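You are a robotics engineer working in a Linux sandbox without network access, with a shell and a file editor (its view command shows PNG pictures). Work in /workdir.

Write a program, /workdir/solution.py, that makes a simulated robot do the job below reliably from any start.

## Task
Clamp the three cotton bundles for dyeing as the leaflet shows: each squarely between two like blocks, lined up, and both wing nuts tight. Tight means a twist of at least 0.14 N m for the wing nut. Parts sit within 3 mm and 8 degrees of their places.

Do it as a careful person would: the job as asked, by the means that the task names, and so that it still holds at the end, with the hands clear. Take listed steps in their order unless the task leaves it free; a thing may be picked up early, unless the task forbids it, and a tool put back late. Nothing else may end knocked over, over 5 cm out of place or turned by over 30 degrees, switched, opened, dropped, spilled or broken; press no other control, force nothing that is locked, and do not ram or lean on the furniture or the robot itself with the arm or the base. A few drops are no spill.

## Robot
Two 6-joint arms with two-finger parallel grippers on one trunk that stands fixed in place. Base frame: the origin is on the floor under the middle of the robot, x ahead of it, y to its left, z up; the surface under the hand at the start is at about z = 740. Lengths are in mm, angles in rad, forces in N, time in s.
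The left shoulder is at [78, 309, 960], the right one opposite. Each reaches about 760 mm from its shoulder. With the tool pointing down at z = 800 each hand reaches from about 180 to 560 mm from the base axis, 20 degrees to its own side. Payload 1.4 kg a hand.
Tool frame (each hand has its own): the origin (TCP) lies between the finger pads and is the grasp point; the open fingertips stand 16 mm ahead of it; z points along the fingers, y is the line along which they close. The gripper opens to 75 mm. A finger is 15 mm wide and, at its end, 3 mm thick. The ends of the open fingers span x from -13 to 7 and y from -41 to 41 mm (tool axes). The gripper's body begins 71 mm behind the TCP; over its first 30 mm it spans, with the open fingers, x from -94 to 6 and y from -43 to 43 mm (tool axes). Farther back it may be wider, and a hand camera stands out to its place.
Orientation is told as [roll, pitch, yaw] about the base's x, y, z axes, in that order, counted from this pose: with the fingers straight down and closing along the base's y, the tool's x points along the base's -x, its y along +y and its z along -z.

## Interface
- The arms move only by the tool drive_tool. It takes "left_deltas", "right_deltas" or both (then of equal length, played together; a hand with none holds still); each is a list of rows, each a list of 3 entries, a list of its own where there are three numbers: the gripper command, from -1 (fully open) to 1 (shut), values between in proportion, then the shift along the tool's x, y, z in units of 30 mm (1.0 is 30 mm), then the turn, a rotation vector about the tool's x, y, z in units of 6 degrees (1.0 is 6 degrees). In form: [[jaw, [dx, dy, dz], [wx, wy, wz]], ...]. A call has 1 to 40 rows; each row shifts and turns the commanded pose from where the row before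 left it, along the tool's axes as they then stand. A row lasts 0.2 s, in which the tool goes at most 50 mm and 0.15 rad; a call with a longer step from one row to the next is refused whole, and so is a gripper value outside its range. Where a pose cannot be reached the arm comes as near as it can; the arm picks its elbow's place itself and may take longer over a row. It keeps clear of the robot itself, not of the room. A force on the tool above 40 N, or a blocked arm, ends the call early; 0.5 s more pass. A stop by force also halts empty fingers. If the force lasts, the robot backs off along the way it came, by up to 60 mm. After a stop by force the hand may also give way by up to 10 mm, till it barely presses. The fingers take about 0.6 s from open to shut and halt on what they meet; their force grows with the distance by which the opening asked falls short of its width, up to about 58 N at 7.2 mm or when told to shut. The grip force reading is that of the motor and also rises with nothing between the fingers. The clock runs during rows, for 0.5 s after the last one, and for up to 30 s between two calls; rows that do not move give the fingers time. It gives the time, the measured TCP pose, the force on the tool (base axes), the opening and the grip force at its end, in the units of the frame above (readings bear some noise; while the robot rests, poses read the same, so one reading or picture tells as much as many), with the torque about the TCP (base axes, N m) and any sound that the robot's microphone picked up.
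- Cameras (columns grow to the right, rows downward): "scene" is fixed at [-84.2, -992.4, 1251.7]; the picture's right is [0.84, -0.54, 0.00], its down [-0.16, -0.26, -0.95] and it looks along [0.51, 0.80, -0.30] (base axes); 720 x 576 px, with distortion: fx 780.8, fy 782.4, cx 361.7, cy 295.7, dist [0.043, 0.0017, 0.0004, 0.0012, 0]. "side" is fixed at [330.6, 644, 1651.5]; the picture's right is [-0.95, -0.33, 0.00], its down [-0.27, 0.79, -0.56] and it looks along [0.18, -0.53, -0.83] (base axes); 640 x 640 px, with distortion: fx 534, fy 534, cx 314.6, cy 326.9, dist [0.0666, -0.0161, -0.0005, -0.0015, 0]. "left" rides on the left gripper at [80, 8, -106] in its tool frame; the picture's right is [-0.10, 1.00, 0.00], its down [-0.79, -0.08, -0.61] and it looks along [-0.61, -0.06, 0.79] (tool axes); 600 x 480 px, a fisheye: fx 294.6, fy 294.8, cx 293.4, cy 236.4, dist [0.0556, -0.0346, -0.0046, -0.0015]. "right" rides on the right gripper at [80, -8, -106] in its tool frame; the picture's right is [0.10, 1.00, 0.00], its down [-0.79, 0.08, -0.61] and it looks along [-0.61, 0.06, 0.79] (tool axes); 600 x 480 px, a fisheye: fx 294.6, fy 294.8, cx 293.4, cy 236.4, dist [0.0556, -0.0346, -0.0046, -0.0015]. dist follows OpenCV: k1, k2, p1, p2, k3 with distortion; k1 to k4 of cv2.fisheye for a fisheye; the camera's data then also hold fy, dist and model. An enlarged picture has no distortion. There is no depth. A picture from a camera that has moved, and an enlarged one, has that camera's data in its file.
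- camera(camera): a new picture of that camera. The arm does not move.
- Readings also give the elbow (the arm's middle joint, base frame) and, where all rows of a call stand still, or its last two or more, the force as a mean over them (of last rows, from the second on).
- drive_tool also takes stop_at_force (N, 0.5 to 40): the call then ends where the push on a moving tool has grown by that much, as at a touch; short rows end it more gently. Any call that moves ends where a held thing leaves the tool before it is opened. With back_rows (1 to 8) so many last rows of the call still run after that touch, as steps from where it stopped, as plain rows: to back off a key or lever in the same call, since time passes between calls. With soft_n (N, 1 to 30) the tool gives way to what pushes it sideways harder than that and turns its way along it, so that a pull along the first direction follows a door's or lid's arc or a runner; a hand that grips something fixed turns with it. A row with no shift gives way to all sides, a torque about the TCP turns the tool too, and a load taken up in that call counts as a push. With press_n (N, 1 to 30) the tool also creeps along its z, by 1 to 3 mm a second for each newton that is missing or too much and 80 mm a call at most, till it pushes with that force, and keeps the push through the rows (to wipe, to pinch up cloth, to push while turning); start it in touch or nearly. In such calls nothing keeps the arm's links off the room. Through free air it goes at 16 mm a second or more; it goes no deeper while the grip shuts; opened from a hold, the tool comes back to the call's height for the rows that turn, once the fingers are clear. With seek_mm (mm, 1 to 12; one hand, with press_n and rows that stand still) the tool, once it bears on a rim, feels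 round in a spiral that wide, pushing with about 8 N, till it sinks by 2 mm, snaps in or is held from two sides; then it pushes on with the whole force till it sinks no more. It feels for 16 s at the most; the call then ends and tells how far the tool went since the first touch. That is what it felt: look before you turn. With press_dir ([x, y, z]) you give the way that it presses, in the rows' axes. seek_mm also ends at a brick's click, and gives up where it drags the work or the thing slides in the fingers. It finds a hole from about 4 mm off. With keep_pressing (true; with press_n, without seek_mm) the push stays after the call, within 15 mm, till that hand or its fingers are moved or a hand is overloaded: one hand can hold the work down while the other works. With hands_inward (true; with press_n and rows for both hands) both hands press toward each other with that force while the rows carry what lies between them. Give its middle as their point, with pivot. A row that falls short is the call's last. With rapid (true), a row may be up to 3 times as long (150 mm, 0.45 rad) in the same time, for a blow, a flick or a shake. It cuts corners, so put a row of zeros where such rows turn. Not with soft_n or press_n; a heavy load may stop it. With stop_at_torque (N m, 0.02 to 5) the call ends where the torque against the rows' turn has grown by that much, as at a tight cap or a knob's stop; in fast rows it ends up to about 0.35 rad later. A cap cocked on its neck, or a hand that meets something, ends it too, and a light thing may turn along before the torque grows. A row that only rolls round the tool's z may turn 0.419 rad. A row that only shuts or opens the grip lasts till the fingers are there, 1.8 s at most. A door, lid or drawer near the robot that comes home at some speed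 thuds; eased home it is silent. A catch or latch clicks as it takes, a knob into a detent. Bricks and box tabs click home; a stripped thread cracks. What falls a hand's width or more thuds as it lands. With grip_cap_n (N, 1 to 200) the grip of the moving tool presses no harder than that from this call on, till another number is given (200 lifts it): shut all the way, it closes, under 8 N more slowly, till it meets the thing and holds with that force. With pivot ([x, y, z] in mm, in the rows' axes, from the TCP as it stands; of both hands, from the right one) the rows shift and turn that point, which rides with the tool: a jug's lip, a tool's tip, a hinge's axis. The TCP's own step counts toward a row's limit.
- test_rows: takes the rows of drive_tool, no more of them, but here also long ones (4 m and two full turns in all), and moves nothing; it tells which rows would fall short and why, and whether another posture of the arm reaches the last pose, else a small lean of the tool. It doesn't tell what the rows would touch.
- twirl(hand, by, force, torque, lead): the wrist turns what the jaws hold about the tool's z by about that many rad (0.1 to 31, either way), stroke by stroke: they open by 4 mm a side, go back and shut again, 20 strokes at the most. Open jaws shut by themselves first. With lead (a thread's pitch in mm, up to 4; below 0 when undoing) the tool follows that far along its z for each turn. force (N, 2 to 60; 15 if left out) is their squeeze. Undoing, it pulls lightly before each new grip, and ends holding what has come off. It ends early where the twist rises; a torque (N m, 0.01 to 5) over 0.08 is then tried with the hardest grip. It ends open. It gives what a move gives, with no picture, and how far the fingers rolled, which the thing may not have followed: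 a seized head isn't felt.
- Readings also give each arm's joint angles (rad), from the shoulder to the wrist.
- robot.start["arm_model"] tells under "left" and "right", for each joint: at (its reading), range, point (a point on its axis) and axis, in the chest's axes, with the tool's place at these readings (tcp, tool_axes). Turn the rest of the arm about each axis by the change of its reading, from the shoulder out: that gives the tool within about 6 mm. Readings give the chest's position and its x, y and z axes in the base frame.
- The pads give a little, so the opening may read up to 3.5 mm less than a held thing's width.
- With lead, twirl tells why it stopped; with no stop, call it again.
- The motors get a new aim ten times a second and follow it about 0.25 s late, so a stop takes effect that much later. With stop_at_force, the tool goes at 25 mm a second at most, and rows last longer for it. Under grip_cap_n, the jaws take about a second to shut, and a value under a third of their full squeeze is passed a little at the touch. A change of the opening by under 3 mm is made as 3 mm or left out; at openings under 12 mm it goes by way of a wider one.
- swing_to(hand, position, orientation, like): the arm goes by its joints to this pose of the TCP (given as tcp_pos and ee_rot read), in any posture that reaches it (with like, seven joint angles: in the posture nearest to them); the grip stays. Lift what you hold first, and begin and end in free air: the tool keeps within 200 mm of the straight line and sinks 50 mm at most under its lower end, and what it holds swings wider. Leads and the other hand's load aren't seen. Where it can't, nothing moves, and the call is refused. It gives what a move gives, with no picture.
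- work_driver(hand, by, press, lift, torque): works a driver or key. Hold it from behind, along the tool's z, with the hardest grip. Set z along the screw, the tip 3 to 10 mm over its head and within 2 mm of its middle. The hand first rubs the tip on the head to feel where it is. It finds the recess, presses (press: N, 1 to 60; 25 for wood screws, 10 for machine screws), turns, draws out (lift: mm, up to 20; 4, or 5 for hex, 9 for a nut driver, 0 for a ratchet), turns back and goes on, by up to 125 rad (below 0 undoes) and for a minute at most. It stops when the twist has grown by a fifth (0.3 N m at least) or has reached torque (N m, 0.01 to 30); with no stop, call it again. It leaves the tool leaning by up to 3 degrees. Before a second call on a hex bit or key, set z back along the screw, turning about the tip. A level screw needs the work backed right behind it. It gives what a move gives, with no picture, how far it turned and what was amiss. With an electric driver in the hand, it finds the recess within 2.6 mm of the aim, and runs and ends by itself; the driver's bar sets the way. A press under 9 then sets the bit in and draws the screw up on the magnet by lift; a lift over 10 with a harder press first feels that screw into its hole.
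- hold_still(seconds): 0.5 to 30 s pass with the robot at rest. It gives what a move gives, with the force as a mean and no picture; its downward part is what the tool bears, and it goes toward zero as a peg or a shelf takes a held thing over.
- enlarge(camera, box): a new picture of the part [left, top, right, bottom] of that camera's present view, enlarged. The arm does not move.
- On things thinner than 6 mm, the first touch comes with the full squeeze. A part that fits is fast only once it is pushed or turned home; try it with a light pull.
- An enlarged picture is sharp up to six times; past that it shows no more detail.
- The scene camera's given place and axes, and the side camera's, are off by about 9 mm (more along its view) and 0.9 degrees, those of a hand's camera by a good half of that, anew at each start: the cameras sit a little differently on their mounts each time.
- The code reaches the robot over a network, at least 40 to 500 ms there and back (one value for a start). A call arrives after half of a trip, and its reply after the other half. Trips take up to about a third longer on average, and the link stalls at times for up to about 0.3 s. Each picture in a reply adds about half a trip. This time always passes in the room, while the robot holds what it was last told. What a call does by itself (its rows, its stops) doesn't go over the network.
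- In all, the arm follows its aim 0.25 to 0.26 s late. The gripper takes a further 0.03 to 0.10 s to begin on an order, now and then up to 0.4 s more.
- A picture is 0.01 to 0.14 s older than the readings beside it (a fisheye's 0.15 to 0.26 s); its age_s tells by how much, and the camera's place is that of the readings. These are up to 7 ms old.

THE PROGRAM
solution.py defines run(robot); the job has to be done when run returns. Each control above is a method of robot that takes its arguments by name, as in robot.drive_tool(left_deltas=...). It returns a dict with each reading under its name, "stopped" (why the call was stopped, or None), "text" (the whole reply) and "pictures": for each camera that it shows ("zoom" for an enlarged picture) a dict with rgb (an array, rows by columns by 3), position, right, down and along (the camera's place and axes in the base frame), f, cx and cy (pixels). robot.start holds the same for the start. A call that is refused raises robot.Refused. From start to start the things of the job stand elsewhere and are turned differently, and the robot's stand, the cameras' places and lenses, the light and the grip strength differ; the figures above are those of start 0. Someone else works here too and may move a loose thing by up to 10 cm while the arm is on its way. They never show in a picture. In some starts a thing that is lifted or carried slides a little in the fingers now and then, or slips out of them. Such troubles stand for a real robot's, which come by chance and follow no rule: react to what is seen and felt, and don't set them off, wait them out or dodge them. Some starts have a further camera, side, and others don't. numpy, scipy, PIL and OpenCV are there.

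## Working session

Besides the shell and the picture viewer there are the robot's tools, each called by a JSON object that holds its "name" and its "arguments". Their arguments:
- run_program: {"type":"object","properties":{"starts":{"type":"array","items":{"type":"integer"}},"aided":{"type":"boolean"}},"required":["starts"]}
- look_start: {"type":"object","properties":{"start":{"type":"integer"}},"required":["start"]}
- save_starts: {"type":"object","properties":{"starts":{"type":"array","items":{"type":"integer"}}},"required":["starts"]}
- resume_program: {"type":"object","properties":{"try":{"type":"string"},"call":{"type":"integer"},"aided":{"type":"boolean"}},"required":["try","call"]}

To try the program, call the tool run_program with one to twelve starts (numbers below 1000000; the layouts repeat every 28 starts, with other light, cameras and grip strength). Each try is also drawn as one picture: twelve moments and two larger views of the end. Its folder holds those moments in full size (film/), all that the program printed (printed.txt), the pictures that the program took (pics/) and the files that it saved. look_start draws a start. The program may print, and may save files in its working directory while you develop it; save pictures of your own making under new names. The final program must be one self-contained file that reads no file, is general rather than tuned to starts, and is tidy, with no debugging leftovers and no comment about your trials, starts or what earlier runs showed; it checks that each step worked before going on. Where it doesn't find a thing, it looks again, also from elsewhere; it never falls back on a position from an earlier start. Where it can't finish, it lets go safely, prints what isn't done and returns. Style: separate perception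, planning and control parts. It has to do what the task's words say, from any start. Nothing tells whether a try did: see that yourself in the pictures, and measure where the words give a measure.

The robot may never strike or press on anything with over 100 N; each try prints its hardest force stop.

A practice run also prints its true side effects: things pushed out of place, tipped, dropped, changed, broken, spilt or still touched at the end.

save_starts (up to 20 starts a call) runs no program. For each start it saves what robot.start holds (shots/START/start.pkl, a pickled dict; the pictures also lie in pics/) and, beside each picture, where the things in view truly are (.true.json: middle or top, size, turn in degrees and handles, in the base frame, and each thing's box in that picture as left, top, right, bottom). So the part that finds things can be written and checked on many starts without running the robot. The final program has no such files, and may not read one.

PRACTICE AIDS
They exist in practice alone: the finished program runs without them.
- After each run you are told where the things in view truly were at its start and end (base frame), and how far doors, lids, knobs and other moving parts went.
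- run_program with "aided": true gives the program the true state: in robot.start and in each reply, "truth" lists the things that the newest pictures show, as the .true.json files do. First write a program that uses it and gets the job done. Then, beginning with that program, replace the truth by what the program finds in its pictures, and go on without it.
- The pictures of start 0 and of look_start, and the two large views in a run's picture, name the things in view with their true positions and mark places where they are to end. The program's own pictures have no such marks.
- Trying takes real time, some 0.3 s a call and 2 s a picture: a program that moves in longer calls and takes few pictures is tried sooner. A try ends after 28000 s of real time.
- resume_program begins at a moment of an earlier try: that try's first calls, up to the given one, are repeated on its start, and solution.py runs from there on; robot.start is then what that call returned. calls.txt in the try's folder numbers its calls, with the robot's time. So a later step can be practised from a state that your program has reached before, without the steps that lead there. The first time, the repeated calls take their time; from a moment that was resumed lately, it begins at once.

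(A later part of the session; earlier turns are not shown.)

```bash
cd /workdir; ls dev; wc -l dev/p*.py; cat dev/p3_arm.py dev/p5_plan.py
```

```text
bias.py
bias2.py
build.py
cal.pkl
cal2.pkl
common.py
e1.py
e2.py
e3.py
e4.py
ed.py
end049.txt
fitview.py
g1.py
g10.py
g11.py
g12.py
g2.py
g3.py
g4.py
g5.py
g6.py
g7.py
g8.py
g9.py
kin.py
lg.sh
lib.py
m_bar.py
m_drag.py
m_drag2.py
m_none.py
m_nut.py
m_nut2.py
m_nut3.py
m_nut4.py
m_nuts.py
m_one.py
m_recheck.py
m_rest.py
m_slab.py
m_stack.py
m_track.py
mont.py
p0_geometry.py
p1_shapes.py
p2_vision.py
p3_arm.py
p4_scene.py
p5_plan.py
p6_control.py
p7_job.py
pics.py
rock.py
t_bars.py
t_barsize.py
t_cam.py
t_col.py
t_col2.py
t_cover.py
t_draw.py
t_draw2.py
t_leaf.py
t_match.py
t_nut.py
t_plan.py
t_replay.py
t_resid.py
t_size.py
t_str.py
t_strip.py
t_stroke.py
t_watch.py
tail.py
v0.py
verify.py
w1.txt
w2.txt
walk.py
   116 dev/p0_geometry.py
   193 dev/p1_shapes.py
   332 dev/p2_vision.py
   249 dev/p3_arm.py
   273 dev/p4_scene.py
   404 dev/p5_plan.py
   146 dev/p6_control.py
   556 dev/p7_job.py
     6 dev/pics.py
  2275 total


# ======================================================================================
# Perception: one estimate of the arms' errors and the parts' places
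# ======================================================================================

UNKNOWNS = 132


class Estimate:
    """A Kalman filter over everything that the pictures tell about."""

    def __init__(self):
        self.covariance = np.zeros((UNKNOWNS, UNKNOWNS))
        self.unknowns = []

    def doubt(self, uncertain):
        return uncertain.slope @ self.covariance @ uncertain.slope.T + np.diag(np.square([0.1] * 3 + [0.001] * 3))

    def weigh(self, uncertain, fit):
        """The correction of all unknowns that a fit of this pose asks for, its gain, and its surprise."""
        doubt = self.doubt(uncertain)
        axes = np.kron(np.eye(2), uncertain.value[:3, :3].T @ fit.place[:3, :3])
        information = axes @ fit.information @ axes.T
        damping = np.linalg.inv(np.eye(6) + information @ doubt)
        force = damping @ (information @ twist_between(uncertain.value, fit.place) + axes @ fit.pull)
        spread = self.covariance @ uncertain.slope.T
        return spread @ force, spread @ damping @ information @ spread.T, math.sqrt(abs(force @ doubt @ force))

    def absorb(self, uncertain, fit):
        correction, gain, _ = self.weigh(uncertain, fit)
        self.covariance -= (gain + gain.T) / 2
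        for unknown in self.unknowns:
            unknown.correct(correction[unknown.rows])


class Uncertain:
    """A pose, and how a small twist of it depends on the estimate's unknowns."""

    def __init__(self, value, rows=slice(0, 0), slope=0.0):
        self.value = value
        self.slope = np.zeros((6, UNKNOWNS))
        self.slope[:, rows] = slope

    def __matmul__(self, other):
        slope = adjoint(inverse(other.value)) @ self.slope + other.slope
        return Uncertain(self.value @ other.value, slice(None), slope)

    def inverse(self):
        return Uncertain(inverse(self.value), slice(None), -adjoint(self.value) @ self.slope)


class Unknown:
    """A pose or a list of numbers in the estimate; a spread is a list of standard deviations."""

    def __init__(self, estimate, value, spread):
        first = estimate.unknowns[-1].rows.stop if estimate.unknowns else 0
        self.rows = slice(first, first + len(spread))
        self.covariance = estimate.covariance
        self.value = value
        self.loosen(spread)
        estimate.unknowns.append(self)

    def loosen(self, spread, kept=1.0):
        self.covariance[self.rows] *= kept
        self.covariance[:, self.rows] *= kept
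        self.covariance[self.rows, self.rows] += np.diag(np.square(spread))

    def reset(self, value, spread):
        self.value = value
        self.loosen(spread, kept=0.0)

    def correct(self, step):
        self.value = self.value + step if self.value.ndim == 1 else self.value @ twist_pose(step)

    def uncertain(self):
        return Uncertain(self.value, self.rows, np.eye(6))


def spread(sideways, up, tilt, yaw):
    """Standard deviations of a twist, from millimetres and degrees."""
    return np.array([sideways, sideways, up, tilt * DEG, tilt * DEG, yaw * DEG])


SHOULDER_OUT, UPPER_ARM, FOREARM, WRIST_LINK = 20.0, 264.0, 252.2, 74.0
WRIST_IN_TOOL = np.array([-44.0, 0.0, -166.3])
JOINT_RANGES = np.array([(-1.6, 1.6), (-1.2, 1.9), (0.36, 2.65), (-1.1, 1.70), (-1.35, 1.35), (-1.98, 1.98)])
HAND_OUTPOSTS = [(80, 0, -106), (0, 25, -85), (0, -25, -85), (-70, 25, -85), (-70, -25, -85)]
PLATFORM_CORNER = (196, 450, 862)
ARM_ERRORS = np.r_[np.array([0.6, 1.0, 1.0, 4.0, 4.0, 6.0, 1.0, 1.0, 1.0, 0.25, 0.7, 0.25]) * DEG, 20, 20, 20]
DRIFT = spread(1.4, 1.0, 0.3, 0.25)


class Arm:
    """An arm's readings, and how its true pose differs from them.

    The joints are: azimuth, upper arm from upright, bend of elbow, bend of wrist, lean, roll.
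    The errors are an offset for each, six terms of sag and a shift of the whole arm; what they
    leave out is the drift, which holds only near the pose at which it was seen.
    """

    def __init__(self, name, estimate, reply):
        self.name = name
        self.side = 1 if name == 'left' else -1
        self.root = np.array([60.0, 300.0 * self.side, 960.0])
        self.errors = Unknown(estimate, np.zeros(len(ARM_ERRORS)), ARM_ERRORS)
        self.drift = Unknown(estimate, np.eye(4), DRIFT)
        self.mount = Unknown(estimate, np.eye(4), spread(4, 6, 0.5, 0.5))
        self.calibrated = False
        self.read = None
        self.note(reply)
        self.fisheye = View(reply['pictures'][name])
        self.lens = inverse(self.read) @ self.fisheye.pose
        usual = tool_pose(self.point(0.0, 420, 820), 0.0, 0.15)
        position_is_about_right = Fit(usual, 1.0, 1.0, np.diag([1 / 5 ** 2] * 3 + [0] * 3), np.zeros(6))
        estimate.absorb(self.uncertain(usual), position_is_about_right)

    def note(self, reply):
        turned = Rotation.from_euler('xyz', reply[self.name + '_ee_rot']).as_matrix()
        self.opening = reply[self.name + '_grip_width']
        self.note_pose(pose(turned @ FINGERS_DOWN, reply[self.name + '_tcp_pos']))

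    def note_pose(self, read):
        if self.read is not None:
            step = twist_between(self.read, read)
            kept = math.exp(-(length(step[:3]) + 150 * length(step[3:])) / 150)
            self.drift.value = blend(np.eye(4), self.drift.value, kept)
            self.drift.loosen(DRIFT * math.sqrt(1 - kept ** 2), kept)
        self.read = read

    def point(self, azimuth, radius, z):
        return np.r_[(self.root + radius * heading(azimuth))[:2], z]

    def polar(self, point):
        x, y = point[:2] - self.root[:2]
        return math.atan2(y, x), math.hypot(x, y)

    def joints(self, tool):
        """The joint angles for a pose; beyond the arm's length, those of the stretched arm."""
        x, y, z = apply(tool, WRIST_IN_TOOL) - self.root
        azimuth = math.atan2(y, x)
        local = rotation((0, 0, -azimuth)) @ tool[:3, :3]
        lean = math.asin(max(-1.0, min(1.0, local[1, 2])))
        slope = math.atan2(local[0, 2], local[2, 2]) % (2 * math.pi)
        roll = math.atan2(-local[1, 0], local[1, 1])
        out = math.hypot(x, y) - SHOULDER_OUT - WRIST_LINK * math.sin(slope)
        up = z - WRIST_LINK * math.cos(slope)
        cosine = (out * out + up * up - UPPER_ARM ** 2 - FOREARM ** 2) / (2 * UPPER_ARM * FOREARM)
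        elbow = math.acos(max(-1.0, min(1.0, cosine)))
        upper = math.atan2(out, up) - math.atan2(FOREARM * math.sin(elbow), UPPER_ARM + FOREARM * math.cos(elbow))
        return np.array([azimuth, upper, elbow, slope - upper - elbow, lean, roll])

    def forward(self, joints):
        azimuth, upper, elbow, wrist, lean, roll = joints
        slopes = np.cumsum([upper, elbow, wrist])
        links = np.array([UPPER_ARM, FOREARM, WRIST_LINK])
        centre = self.point(azimuth, SHOULDER_OUT + links @ np.sin(slopes), self.root[2] + links @ np.cos(slopes))
        turned = Rotation.from_euler('ZYX', (azimuth, slopes[2], -lean)).as_matrix() @ rotation((0, 0, -roll))
        return pose(turned, centre - turned @ WRIST_IN_TOOL)

    def skeleton(self, tool):
        """Points along the middle of the arm, from the shoulder to the palm and out to the camera."""
        azimuth, upper, elbow = self.joints(tool)[:3]
        knots = [self.point(azimuth, SHOULDER_OUT, self.root[2])]
        for link, slope in ((UPPER_ARM, upper), (FOREARM, upper + elbow)):
            knots.append(knots[-1] + link * (math.sin(slope) * heading(azimuth) + (0, 0, math.cos(slope))))
        knots += list(apply(tool, [WRIST_IN_TOOL, (-44, 0, -80), (60, 0, -106)]))
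        return np.vstack([np.linspace(a, b, 5) for a, b in zip(knots, knots[1:])])

    def true_pose(self, read, errors=None):
        errors = self.errors.value if errors is None else errors
        joints = self.joints(read)
        upper, forearm, hand = np.cumsum(joints[1:4])
        sag = errors[6:12] * np.sin([upper, forearm, hand, joints[5] + math.pi / 2, joints[4], joints[5]])
        bent = joints + errors[:6] + (0, sag[0], sag[1], sag[2] + sag[3], sag[4] + sag[5], 0)
        return shift(*errors[12:]) @ self.forward(bent) @ inverse(self.forward(joints)) @ read

    def reading_for(self, tool, rounds=3):
        """What the arm must read for the tool to truly stand at this pose."""
        read = tool
        for _ in range(rounds):
            read = read @ inverse(self.true_pose(read) @ self.drift.value) @ tool
        return read

    def slack(self, tool):
        """How far the joints stay inside their ranges at this pose; below zero it is out of reach."""
        joints = self.joints(self.reading_for(tool, rounds=1))
        return float(np.minimum(joints - JOINT_RANGES[:, 0], JOINT_RANGES[:, 1] - joints).min())

    def meets_body(self, tool):
        """Whether the camera or the hand would come too near the robot's platform or the arm's own foot."""
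        outposts = apply(self.reading_for(tool, rounds=1), HAND_OUTPOSTS)
        return bool((np.abs(outposts) < PLATFORM_CORNER).all(1).any()) or self.polar(outposts[0])[1] < 105

    @property
    def pose(self):
        return self.true_pose(self.read) @ self.drift.value

    def uncertain(self, read=None):
        read = self.read if read is None else read
        tool = self.true_pose(read)
        slope = [twist_between(tool, self.true_pose(read, self.errors.value + 1e-4 * step)) / 1e-4
                 for step in np.eye(len(ARM_ERRORS))]
        return Uncertain(tool, self.errors.rows, np.transpose(slope)) @ self.drift.uncertain()

    def camera_in_tool(self):
        return Uncertain(self.lens) @ self.mount.uncertain()


ON_TABLE = spread(1000, 0.3, 0.3, 60)
NUDGED = spread(2.5, 0.3, 0.3, 4)
IN_FINGERS = spread(2.5, 2.0, 3, 3)
BAR_IN_FINGERS = np.array([2.5, 0.2, 2.0, 0.3 * DEG, 3 * DEG, 0.15 * DEG])


class Part:
    """A thing of the job.  Its holder is None for the table, else the base or an arm.

    A part that is settled in its place on the base serves as a mark of where the base is.
    """

    def __init__(self, shape, estimate):
        self.shape = shape
        self.local = Unknown(estimate, np.eye(4), ON_TABLE)
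        self.holder = None
        self.found = self.settled = False

    def put(self, holder, place, doubt):
        """From now on the part moves with this holder; `place` is its pose in the room."""
        self.holder, self.settled = holder, False
        self.local.reset(place if holder is None else inverse(holder.pose) @ place,
                         np.r_[doubt[:5], min(doubt[5], self.shape.symmetry / 4)])

    def play(self):
        """How the part may shift on its holder."""
        if self.holder is None:
            return NUDGED
        return BAR_IN_FINGERS if self.shape is BAR else IN_FINGERS

    @property
    def pose(self):
        return self.local.value if self.holder is None else self.holder.pose @ self.local.value

    @property
    def position(self):
        return self.pose[:3, 3]

    def uncertain(self):
        return self.local.uncertain() if self.holder is None else self.holder.uncertain() @ self.local.uncertain()


# ======================================================================================
# Planning
# ======================================================================================

@dataclass
class Grip:
    """How a kind of part is held."""
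    width: float
    force: float
    tip_height: float                    # of the fingertips over the part's underside
    yaw: float = 0.0                     # of the tool in the part's frame
    across: float = 0.0                  # from the part's origin to the middle between the jaws
    pitch: float = 14 * DEG              # the one that suits best
    offsets: tuple = (0,)                # where along the part it may be held

    @property
    def opening(self):
        return min(WIDEST_OPENING, round(self.width + 22))

    @property
    def release(self):
        return round(self.width + 12)


GRIPS = {'round': Grip(38, 30, 7.0),
         'square': Grip(33.6, 30, 7.0),
         'triangle': Grip(37.5, 30, 7.0, across=6.25),
         'bundle': Grip(52, 15, 4.5),
         'bar': Grip(40, 55, 3.0, pitch=3 * DEG, offsets=(0, -30, 30)),
         'nut': Grip(36, 200, 6.0, yaw=math.pi / 2)}
STUD_GRIP = Grip(6, 55, 50)
PITCHES = np.array([14, 3, 24, -8, 33, 41, 46]) * DEG
FINE_PITCHES = PITCHES[:4]
PAD_MIDDLE, FINGERTIP = (-1.0, 0.0, 11.0), [(6.5, 0.0, 16.0), (-6.5, 0.0, 16.0)]
HOOK_GAP, HOOK_HEIGHT = 12, 2.5          # where the fingertips come down to hook an edge: behind it, over the table
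SHUT_TIPS = [(x, y, 16.0) for x in (-6.5, 6.5) for y in (-2.5, 2.5)]
TABLE_GRID = np.array([(x, y, TABLE_Z) for x in range(240, 620, 20) for y in range(-640, 660, 20)])
LOOK_HEIGHT = 45.0
IMPOSSIBLE = 100.0
STROKE_END = 90 * DEG                    # of the hand, to either side of the arm's direction


def grasp_pose(grip, pitch, flip=0.0):
    """The tool's pose in the frame of a part that it grips."""
    tool = tool_pose((0, 0, 0), 0.0, pitch)
    tool[:3, 3] = -apply(tool, PAD_MIDDLE)[0], 0, grip.tip_height - apply(tool, FINGERTIP)[:, 2].min()
    return shift(y=grip.across) @ turn(z=grip.yaw + flip) @ tool


def ways_to_hold(shape, pitches):
    """The grasps of a kind of part at these pitches, each with its cost."""
    grip = GRIPS[shape.name]
    return [(2.5 * abs(pitch - grip.pitch) + abs(offset) / 60, shift(offset) @ grasp_pose(grip, pitch, flip))
            for pitch in pitches for flip in ((0.0, math.pi) if grip.across else (0.0,)) for offset in grip.offsets]


def squared_in_jaws(held):
    """The pose in the tool's frame that a part takes when the jaws shut on its flat y faces."""
    across = np.array([0.0, math.copysign(1, held[1, 1]), 0.0])
    return pose(rotation(np.cross(held[:3, 1], across)) @ held[:3, :3], held[:3, 3] * (1, 0, 1))


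def tool_yaw(tool):
    return math.atan2(-tool[0, 1], tool[1, 1])


def gap(shape, place, part, floor=0.0):
< truncated lines 409-507 >
...e, radius, z)
            watching = self.facing(watcher, position, middle)
            if not 230 < position[0] < 560 or watcher.slack(watching) < 0.05 or watcher.meets_body(watching) \
                    or not keeps_off(watching):
                continue
            eye = apply(watching, watcher.lens[:3, 3])
            free = ~gripper.hides(apply(back, eye), apply(back, ends), 12.0)
            free &= [nearest(np.linspace(eye, end, 20), busy[:15]) > 60 for end in ends]
            sights = ends[1::2] - eye
            worth = (0.1 + 0.9 * free.reshape(2, 2).all(1)) * (400 / np.linalg.norm(sights, axis=1)) ** 2
            worth *= ramp(unit(eye - middle)[2], 0.2, 0.45)
            poses.append(watching)
            gains.append([w * (np.eye(3) - np.outer(s, s)) for w, s in zip(worth, unit(sights))])
        gains = np.reshape(gains, (-1, 2, 3, 3))
        doubts = np.trace(np.linalg.inv(gains[:, None] + gains + 0.05 * np.eye(3)), axis1=3, axis2=4).sum(2)
        for pair in np.transpose(np.unravel_index(np.argsort(doubts, axis=None), doubts.shape)):
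            if all(map(keeps_off, self.sweep(watcher, *(poses[k] for k in pair)))):
                return [poses[k] for k in pair]
        return []

    # ---------------------------------------------------------------- grasps

    def strain(self, arm, tool, opening, *ignored):
        """How awkward it is to work at this pose of the tool; at least IMPOSSIBLE where it cannot be done."""
        slack = min(arm.slack(tool), arm.slack(shift(z=30) @ tool) + 0.02)
        gripper = gripper_shape(opening)
        heights = apply(tool, gripper.corners)[:, 2]
        if slack < 0 or heights[gripper.corners[:, 2] < -20].min() < TABLE_Z + 7 or arm.meets_body(tool):
            return IMPOSSIBLE * (2 + abs(slack))
        clearance = self.clearance(gripper, tool, *ignored, floor=heights.min() - 1.0)
        if clearance < 2.5:
            return IMPOSSIBLE + 2.5 - clearance
        failures = sum(length(twist_between(tool, failed) * (1, 1, 1, 50, 50, 50)) < 30
                       for failed in self.failed_grasps)
        return 4 * max(0.0, 0.2 - slack) + max(0.0, 1 - clearance / 12) + 0.15 * abs(arm.joints(tool)[5]) + failures

    def best_turn(self, arm, part, place, grasp, opening=None):
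        """The least strain of holding the part at a place by this grasp, and the place turned to suit."""
        opening = opening or GRIPS[part.shape.name].release
        turned = [place @ like for like in part.shape.likenesses()]
        return min(((self.strain(arm, each @ grasp, opening, part), each) for each in turned),
                   key=lambda option: option[0])

    def pickups(self, part, pitches):
        """For each arm and way to hold the part: its cost, the arm and the grasp."""
        for arm, (cost, grasp) in itertools.product(self.scene.arms, ways_to_hold(part.shape, pitches)):
            if arm.polar(part.position)[1] < 720:
                strain, turned = self.best_turn(arm, part, part.pose, grasp, GRIPS[part.shape.name].opening)
                if strain < IMPOSSIBLE:
                    yield strain + cost, arm, inverse(part.pose) @ turned @ grasp

    def goal_strain(self, arm, part, goal, grasp):
        """The strain of holding the part at its goal; a nut also has to be turned there."""
        if part.shape is NUT:
            return self.stroke_strain(arm, part, goal, grasp)
        return self.best_turn(arm, part, goal, grasp)[0]

    def direct(self, part, goal):
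        """The easiest way to take the part to the goal in one go, or None."""
        return easiest(Move(cost + self.goal_strain(arm, part, goal, grasp), arm, grasp, goal)
                       for cost, arm, grasp in self.pickups(part, FINE_PITCHES))

    @staticmethod
    def stroke_room(arm, tool):
        """How far the hand may still turn clockwise."""
        return wrap(tool_yaw(tool) - arm.polar(tool[:3, 3])[0]) + STROKE_END

    def stroke_start(self, arm, place, grasp):
        """The tool's pose at which it grips a nut for the longest stroke."""
        tools = [place @ like @ grasp for like in NUT.likenesses()]
        return min(tools, key=lambda tool: abs(self.stroke_room(arm, tool) - STROKE_END - 15 * DEG))

    def stroke_strain(self, arm, nut, place, grasp):
        """The strain of turning a nut at this place through whole strokes."""
        middle = arm.polar(place[:3, 3])[0] - tool_yaw(place @ grasp)
        return max(self.strain(arm, place @ turn(z=middle + angle) @ grasp, GRIPS['nut'].release, nut)
                   for angle in (-STROKE_END, 0, STROKE_END))

    def turning(self, nut):
        """The easiest arm and grasp by which to turn a nut that is on its stud, or None."""
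        return easiest(Move(cost + self.stroke_strain(arm, nut, nut.pose, grasp), arm, grasp, nut.pose)
                       for arm in self.scene.arms for cost, grasp in ways_to_hold(NUT, FINE_PITCHES))

    # ---------------------------------------------------------------- bringing parts within reach

    def room(self, part, points, yaw, kept_free=()):
        """At each of the points, how far the part would keep from all else, and from the table's edge."""
        spine, girth = (np.linspace(-135, 135, 10), 24) if part.shape is BAR else ([0.0], part.shape.radius)
        discs = points[:, None] + np.outer(spine, heading(yaw)) + (0, 0, 5)
        others = [(other.shape, other.pose) for other in self.scene.standing(part)] + list(kept_free)
        rooms = [shape.solids[0].distance(apply(inverse(place), discs)).min(1) for shape, place in others]
        inside = [min(map(self.scene.room_on_table, row[[0, -1]])) for row in discs]
        return np.min(rooms, axis=0) - girth, np.array(inside) - girth

    def spots(self, part, points, yaw, kept_free=()):
        """Those of the points at which the part may stand, each with the room that it has there."""
        rooms, inside = self.room(part, points, yaw, kept_free)
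        return [(point, room) for point, room in zip(points, np.minimum(rooms, inside - 10)) if room > 10]

    def useful_grasps(self, arm, part, goal=None):
        """The grasps by which the arm could take the part on to its goal, if it has one."""
        grasps = [grasp for _, grasp in ways_to_hold(part.shape, FINE_PITCHES[:3])]
        return [grasp for grasp in grasps
                if goal is not None and self.goal_strain(arm, part, goal, grasp) < IMPOSSIBLE] or grasps

    def taking_strain(self, arm, part, place, grasps):
        """How awkward it would be for the arm to take the part from this place by one of the grasps."""
        return min(self.best_turn(arm, part, place, grasp, GRIPS[part.shape.name].opening)[0] for grasp in grasps)

    def first_pickups(self, part):
        """The pickups that will do for a part which is only to be set down elsewhere."""
        return self.pickups(part, FINE_PITCHES if part.shape is BAR else PITCHES)

    def relay(self, part, receiver, final_goal, kept_free):
        """A move that sets the part down on the table where the receiving arm gets at it well, or None."""
        grasps = self.useful_grasps(receiver, part, final_goal)
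        elsewhere = TABLE_GRID[np.linalg.norm(TABLE_GRID - part.position, axis=1) > 30]
        pickups = sorted(self.first_pickups(part), key=lambda pickup: pickup[0])
        yaws = np.arange(0, 180, 15) * DEG if part.shape is BAR else [0.0]
        options = [(max(0, abs(receiver.polar(point)[1] - 370) - 80) / 25 + max(0, arm.polar(point)[1] - 480) / 50
                    + max(0, 50 - room) / 15 + length(point - part.position) / 400, arm, point, yaw)
                   for yaw in yaws if pickups for point, room in self.spots(part, elsewhere, yaw, kept_free)
                   for arm in {pickup[1] for pickup in pickups}
                   if receiver.polar(point)[1] < 600 and arm.polar(point)[1] < (600 if part.shape is BAR else 720)]
        moves = []
        for awkwardness, arm, point, yaw in sorted(options, key=lambda option: option[0])[:400]:
            if moves and awkwardness > easiest(moves).cost - 1:
                break
            if part.shape is not BAR:
                yaw = np.mean([each.polar(point)[0] for each in (arm, receiver)]) - GRIPS[part.shape.name].yaw
            goal = level_pose(*point, yaw)
            awkwardness += self.taking_strain(receiver, part, goal, grasps)
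            own = [pickup for pickup in pickups if pickup[1] is arm][:7]
            moves += [Move(cost + awkwardness + self.best_turn(arm, part, goal, grasp)[0], arm, grasp, goal)
                      for cost, _, grasp in own if awkwardness < IMPOSSIBLE]
            moves = [move for move in moves if move.cost < IMPOSSIBLE]
        return easiest(moves)

    @staticmethod
    def press_pose(arm, point, roll):
        """The pose, as upright as the arm's reach allows, at which the shut fingertips bear on a point."""
        for pitch in np.arange(0, 56, 3) * DEG:
            tool = tool_pose((0, 0, 0), arm.polar(point)[0], pitch) @ turn(z=roll)
            tips = apply(tool, SHUT_TIPS)
            tool[:3, 3] = point - (*tips[:, :2].mean(0), tips[:, 2].min())
            if arm.slack(tool) > 0.06:
                break
        return tool

    @staticmethod
    def purchases(part, way):
        """Where the fingertips may bear, from the part's foot, to draw it that way; each with its risk of slipping."""
        top = np.array([0, 0, HUB_TOP if part.shape is NUT else part.shape.height])
        across = abs(way @ part.pose[:3, 1])
        if part.shape is BAR and across > math.cos(32 * DEG):
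            yield 6 * (1 - across), (0, 0, HOOK_HEIGHT) - way * (GRIPS['bar'].width / 2 + HOOK_GAP) / across
        yield 4 if part.shape is BAR else 0, top

    def drag(self, part, receiver):
        """How to draw in a part that cannot be carried: the arm and the poses of its shut fingers, or None."""
        yaw = yaw_of(part.pose)
        takers = [receiver] if any(self.first_pickups(part)) else self.scene.arms
        steps = np.array([(x, y, 0) for x in range(-200, 1, 10) for y in range(-300, 301, 20)])
        points = flat_on_table(part.pose)[:3, 3] + steps
        options = [(length(point - part.position) / 100 + max(0, 35 - room) / 8 + max(0, arm.polar(point)[1] - 490) / 15
                    + 3 * (arm is not receiver), arm, point)
                   for point, room in self.spots(part, points, yaw)
                   for arm in takers if arm.polar(point)[1] < 560]
        best, grasps = (IMPOSSIBLE, None), self.useful_grasps(receiver, part)
        for awkwardness, taker, point in sorted(options, key=lambda option: option[0])[:200]:
            if awkwardness > best[0] - 0.5:
                break
            track = np.linspace(part.position, point, 2 + int(length(point - part.position) / 25))
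            rooms = self.room(part, track, yaw)[0]
            blocked = rooms[1:].min() < min(8, rooms[0])
            if blocked or self.taking_strain(taker, part, level_pose(*point, yaw), grasps) >= IMPOSSIBLE:
                continue
            purchases = self.purchases(part, unit(point - part.position))
            for (risk, purchase), arm, roll in itertools.product(purchases, self.scene.arms, (-90 * DEG, 90 * DEG)):
                if arm.polar(part.position)[1] < 750 and awkwardness + risk < best[0]:
                    tools = [self.press_pose(arm, each + purchase, roll) for each in track]
                    strain = risk + max(self.strain(arm, tool, 0, part) for tool in tools)
                    strain += 8 * max(0, tilt_of(tools[0]) - 35 * DEG)
                    best = min(best, (awkwardness + strain, (arm, tools)), key=lambda option: option[0])
        return best[1]

    # ---------------------------------------------------------------- the base

    @staticmethod
    def stretch(arm, *base_poses):
        """For each pose of the base, by how much it lies outside the ring in which the arm turns a nut at ease."""
        grasp = grasp_pose(GRIPS['nut'], PITCHES[0])
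        for reach in range(475, 410, -5):
            hub = arm.point(0.0, reach, TABLE_Z + BAR_TOP + 30)
            if min(arm.slack(level_pose(*hub, yaw) @ grasp) for yaw in (0.0, math.pi)) > 0.09:
                break
        radii = np.array([[arm.polar(apply(place, (x, 0, 0)))[1] for x in (*STUDS, 0)] for place in base_poses])
        return np.maximum(radii.max(1) - reach, 260 - radii.min(1))

    def builder(self, base_pose):
        """The arm that best reaches the base at this pose."""
        return min(self.scene.arms, key=lambda arm: self.stretch(arm, base_pose)[0])

    def base_move(self):
        """Where to slide the base so that one arm reaches both studs: the path, and the parts in its way."""
        base, best = self.scene.base, (math.inf, None, [])
        steps = range(-200, 201, 20)
        goals = [level_pose(*base.position + (x, y, 0), yaw_of(base.pose) + yaw * DEG)
                 for x in steps for y in steps for yaw in (0, -12, 12, -25, 25, -40, 40, -55, 55)]
        options = []
        for goal, stretch in zip(goals, np.min([self.stretch(arm, *goals) for arm in self.scene.arms], axis=0)):
            if stretch < -8:
                ends = apply(goal, [(x, 0, 0) for x in STUDS]) - apply(base.pose, [(x, 0, 0) for x in STUDS])
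                twist = abs(wrap(yaw_of(goal) - yaw_of(base.pose)))
                options.append((np.linalg.norm(ends, axis=1).mean() + 100 * twist + 2 * max(0, stretch + 25), goal))
        for cost, goal in sorted(options, key=lambda option: option[0]):
            if cost > best[0]:
                break
            if min(self.scene.room_on_table(corner) for corner in apply(goal, BASE.solids[0].vertices)) < 15:
                continue
            path = [blend(base.pose, goal, share) for share in np.linspace(0, 1, 6)[1:]]
            gaps = {part: [BASE.solids[0].distance(apply(inverse(place) @ part.pose, part.shape.points)).min()
                           for place in path] for part in self.scene.standing(base) if part.holder is None}
            in_way = [part for part in gaps if min(gaps[part]) < 10 or gaps[part][-1] < 22]
            cost += sum(1000 if part.shape is BAR else 90 for part in in_way)
            best = min(best, (cost, path, in_way), key=lambda option: option[0])
        return best[1:]

    def stud_grasp(self, path):
        """The easiest arm and grasp by which to slide the base along the path, or None."""
        base, moves = self.scene.base, []
        for arm, x, pitch, yaw in itertools.product(self.scene.arms, STUDS, PITCHES[:5], np.arange(0, 360, 20) * DEG):
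            grasp = shift(x) @ turn(z=yaw) @ grasp_pose(STUD_GRIP, pitch)
            cost = sum(self.strain(arm, place @ grasp, 40, base) for place in (base.pose, path[-1]))
            travel = length((path[-1] @ grasp - base.pose @ grasp)[:3, 3])
            moves.append(Move(cost + abs(pitch) - travel / 30, arm, grasp, path[-1]))
        return easiest(moves)
```

```bash
cd /workdir; cat dev/p6_control.py
```

```text
# ======================================================================================
# Control
# ======================================================================================

FAST, SLOW, CREEP = 36.0, 12.0, 4.0      # millimetres in a row
ROW_TURN = 0.13
MOST_ROWS = 40


class Trouble(Exception):
    """A step went wrong, and has to be planned anew."""


def steps_between(start, end, speed):
    """The poses along a straight move, one for each row."""
    twist = twist_between(start, end)
    count = max(1, math.ceil(max(length(twist[:3]) / speed, length(twist[3:]) / ROW_TURN)))
    return [start @ twist_pose(twist * (k + 1) / count) for k in range(count)]


class Hand:
    """Moves an arm's tool to true poses, and works its gripper."""

    def __init__(self, robot, planner, arm):
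        self.robot, self.planner, self.arm = robot, planner, arm
        self.jaw = -1.0
        self.reply = robot.start

    def _send(self, twists, **options):
        rows = [[self.jaw, (twist[:3] / 30).tolist(), (twist[3:] / (6 * DEG)).tolist()] for twist in twists]
        try:
            self.reply = self.robot.drive_tool(**{self.arm.name + '_deltas': rows}, **options)
        except self.robot.Refused as refusal:
            raise Trouble(str(refusal)) from refusal
        self.arm.note(self.reply)

    def _wait(self, rows, **options):
        self._send(np.zeros((rows, 6)), **options)

    def drive(self, *legs, speed=FAST, rest=2, **options):
        """Go along each leg, a list of poses, with a pause between one leg and the next."""
        reads = [self.arm.read]
        for leg in legs:
            for tool in leg:
                reads += steps_between(reads[-1], self.arm.reading_for(tool), speed)
            reads.append(reads[-1])
        reads += reads[-1:] * (rest - 1)
        for first in range(0, len(reads) - 1, MOST_ROWS):
            batch = reads[first:first + MOST_ROWS + 1]
            self._send(map(twist_between, batch, batch[1:]), **options)
            if self.reply['stopped']:
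                raise Trouble(self.reply['stopped'])
            if length((self.arm.read - batch[-1])[:3, 3]) > 18:
                raise Trouble('the arm did not get there')

    def _run_up(self, goal):
        """A pose from which the joints come to the goal always the same way, which takes up their play."""
        sideways = heading(self.arm.polar(goal[:3, 3])[0] + math.pi / 2)
        return pose(rotation((0, 0, 1 * DEG)) @ goal[:3, :3], goal[:3, 3] + 4 * sideways + (0, 0, 6))

    def travel(self, goal):
        """Go to a pose in free air, over the top of whatever stands between."""
        goal = self.planner.within_reach(self.arm, goal)
        run_up = self._run_up(goal)
        step = twist_between(self.arm.pose, goal)
        near = length((goal - self.arm.pose)[:2, 3]) < 12 and length(step[3:]) < 0.2
        route = [] if near else self.planner.route(self.arm, run_up)
        self.drive(*[leg for leg in (route[:1], route[1:], [run_up], [goal]) if leg])

    def rise(self, height, speed=SLOW):
        self.drive([self.planner.within_reach(self.arm, shift(z=height) @ self.arm.pose)], speed=speed)

    def touch_down(self, tool):
        """Come down to a pose, or to where the held part meets the table before that."""
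        self.drive([shift(z=7) @ tool], speed=SLOW, rest=1)
        with contextlib.suppress(Trouble):
            self.drive([tool], speed=CREEP / 2, stop_at_force=12)

    def stir(self, tool, width):
        """Circle ever wider about a pose, so that a hole which rests on a stud finds it."""
        self.drive([shift(*(1 + (width - 1) * share) * heading(6 * math.pi * share)) @ tool
                    for share in np.linspace(0, 1, 34)] + [tool], speed=SLOW)

    def hook(self, tools):
        """Come down behind a part, go along the poses, and lift off; gives the pose reached."""
        self.drive(tools[:1], tools[1:], speed=SLOW)
        reached = self.arm.pose
        self.rise(LOOK_HEIGHT)
        return reached

    def drag(self, tools):
        """Go along the poses while pressing down lightly, make up for the lag, and lift off; gives the pose reached."""
        def pressing():
            return {'press_n': 5, 'press_dir': (-self.arm.pose[2, :3]).tolist()}

        self.drive([shift(z=3) @ tools[0]], speed=SLOW, rest=1)
        self._wait(6, **pressing())
        for leg in (tools, tools[-1:]):
            sunk = shift(z=(self.arm.pose - leg[0])[2, 3])
            with contextlib.suppress(Trouble):
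                self.drive([sunk @ tool for tool in leg], speed=2 * CREEP, **pressing())
        reached = self.arm.pose
        with contextlib.suppress(Trouble):
            self.rise(LOOK_HEIGHT)
        return reached

    def screw(self, axis, angle, advance, sideways=(0.0, 0.0)):
        """Turn clockwise about the upright line through a point, which meanwhile sinks and shifts sideways.

        Gives the angle turned, and the torque against it.  A sharp rise of the torque ends the turn.
        """
        start, shares = self.arm.pose, np.linspace(0, 1, 1 + math.ceil(abs(angle) / 0.12))[1:]
        guard = {'stop_at_torque': 0.15} if abs(angle) > 0.5 else {}
        with contextlib.suppress(Trouble):
            self.drive([level_pose(*axis + share * np.r_[sideways, -advance], -share * angle) @ shift(*-axis) @ start
                        for share in shares], rest=3, **guard)
        turned = wrap(tool_yaw(start) - tool_yaw(self.arm.pose) - angle / 2) + angle / 2
        return turned, self.reply[self.arm.name + '_wrist_torque'][2]

    def set_opening(self, opening):
        """The fingers go to this opening during the next move."""
        self.jaw = 1 - 2 * opening / WIDEST_OPENING

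    def open(self, opening):
        self.set_opening(opening)
        self._wait(3)

    def close(self, force):
        """Shut the fingers with this force; gives the width of what they hold."""
        self.jaw = 1.0
        self._wait(6, grip_cap_n=force)
        return self.arm.opening

    def feels(self, part):
        """Whether the fingers stand as far apart as the part is wide."""
        return abs(self.arm.opening - GRIPS[part.shape.name].width) < 6

    def parked(self):
        azimuth, radius = self.arm.polar(self.arm.pose[:3, 3])
        return azimuth * self.arm.side > 0 and self.arm.pose[2, 3] > TABLE_Z + 150

    def park(self):
        azimuth = 25 * DEG * self.arm.side
        self.travel(tool_pose(self.arm.point(azimuth, 280, 940), azimuth, PITCHES[0]))
```

```bash
cd /workdir; sed -n 66,175p dev/p5_plan.py
```

```text
    return math.atan2(-tool[0, 1], tool[1, 1])


def gap(shape, place, part, floor=0.0):
    """About the least distance, up to 40 mm, from a shape at a pose to what of a part rises above the floor."""
    bodies = [body for body in part.shape.bodies if part.position[2] + body.vertices[:, 2].max() > floor]
    points = apply(inverse(part.pose) @ place, shape.points)
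    points = points[(points[:, 2] < part.shape.height + 40) & (np.hypot(*points[:, :2].T) < part.shape.radius + 60)]
    if not len(points) or not bodies:
        return 40.0
    edges = apply(inverse(place) @ part.pose, np.vstack([body.points for body in bodies]))
    return float(min(*(body.distance(points).min() for body in bodies), shape.distance(edges).min(), 40.0))


@dataclass
class Move:
    """An arm that takes a part by a grasp, and the pose to which it is to bring the part."""
    cost: float
    arm: Arm
    grasp: np.ndarray
    goal: np.ndarray


def easiest(moves):
    return min((move for move in moves if move.cost < IMPOSSIBLE), key=lambda move: move.cost, default=None)


class Planner:
    """Chooses arms, grasps, places and paths from what the scene knows."""

    def __init__(self, scene):
        self.scene = scene
        self.failed_grasps = []          # poses of the tool; the next attempt comes from another side

    def clearance(self, shape, place, *ignored, floor=0.0):
        return min((gap(shape, place, part, floor) for part in self.scene.standing(*ignored)), default=40.0)

    # ---------------------------------------------------------------- paths

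    @staticmethod
    def within_reach(arm, tool):
        """The pose, drawn in or raised forward as far as the elbow and the wrist need it."""
        for _ in range(40):
            elbow, wrist = arm.joints(arm.reading_for(tool, rounds=1))[2:4]
            azimuth = arm.polar(tool[:3, 3])[0]
            if elbow < JOINT_RANGES[2, 0] - 0.03:
                tool = shift(*-4 * heading(azimuth)) @ tool
            elif wrist > JOINT_RANGES[3, 1]:
                tool = pose(rotation(1.5 * DEG * heading(azimuth - math.pi / 2)) @ tool[:3, :3], tool[:3, 3])
            else:
                break
        return tool

    def sweep(self, arm, start, end):
        """Poses from start to end, round the arm's root and the way that the wrist can turn."""
        def unfold(tool):
            azimuth, radius = arm.polar(tool[:3, 3])
            yaw = azimuth + wrap(tool_yaw(tool) - azimuth)
            return np.array([azimuth, radius, tool[2, 3], yaw]), turn(z=-yaw) @ pose(tool[:3, :3])

        (first, first_lean), (last, last_lean) = unfold(start), unfold(end)
        count = 1 + int(max(length(end[:3, 3] - start[:3, 3]) / 30, abs(last[3] - first[3]) / 0.25))
        poses = []
        for share in np.linspace(0, 1, count + 1):
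            azimuth, radius, z, yaw = first + (last - first) * share
            tool = level_pose(*arm.point(azimuth, radius, z), yaw) @ blend(first_lean, last_lean, share)
            poses.append(self.within_reach(arm, tool))
        return poses

    def route(self, arm, goal):
        """Up, across and down to the goal, no higher than is needed to pass well clear of things."""
        start = arm.pose
        bodies = [(gripper_shape(5 * math.ceil(arm.opening / 5)), np.eye(4))]
        bodies += [(part.shape, part.local.value) for part in self.scene.parts if part.holder is arm]
        for height in TABLE_Z + np.array([160] if self.scene.missing() else [40, 65, 90, 115, 135, 160]):
            path = self.sweep(arm, *(shift(z=max(0, height - tool[2, 3])) @ tool for tool in (start, goal)))
            if all(self.clearance(shape, tool @ local) > 14 for tool in path for shape, local in bodies) \
                    and not any(map(arm.meets_body, path)):
                break
        return path

    @staticmethod
    def facing(arm, position, target):
        """The tool's pose at a position from which its camera has the target in the free part of its picture."""
        yaw, pitch = math.atan2(*(target - position)[1::-1]), 0.0
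        for _ in range(3):
            sight = target - apply(tool_pose(position, yaw, pitch), arm.lens[:3, 3])
            pitch = math.atan2(length(sight[:2]), -sight[2]) - 17 * DEG
        return tool_pose(position, yaw, pitch)

    def watch_poses(self, watcher, worker, tool):
        """Two poses from which the watcher together best sees the bar's ends past the worker at this pose."""
        base = self.scene.base.pose
        middle = apply(base, (0, 0, 60))
        ends = apply(base, [(x, 0, z) for x in STUDS for z in (BOARD_TOP + 10, STUD_TOP + 15)])
        busy, gripper, back = worker.skeleton(tool), gripper_shape(40), inverse(tool)

        def keeps_off(watching):
            return nearest(np.vstack([watcher.skeleton(watching), watching[:3, 3]]), np.vstack([busy, ends])) > 150

        poses, gains = [], []
        for offset, radius, z in itertools.product(range(-60, 31, 10), range(240, 600, 50), range(900, 1110, 40)):
            position = watcher.point(watcher.polar(middle)[0] - offset * DEG * watcher.side, radius, z)
            watching = self.facing(watcher, position, middle)
            if not 230 < position[0] < 560 or watcher.slack(watching) < 0.05 or watcher.meets_body(watching) \
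                    or not keeps_off(watching):
                continue
            eye = apply(watching, watcher.lens[:3, 3])
            free = ~gripper.hides(apply(back, eye), apply(back, ends), 12.0)
            free &= [nearest(np.linspace(eye, end, 20), busy[:15]) > 60 for end in ends]
```

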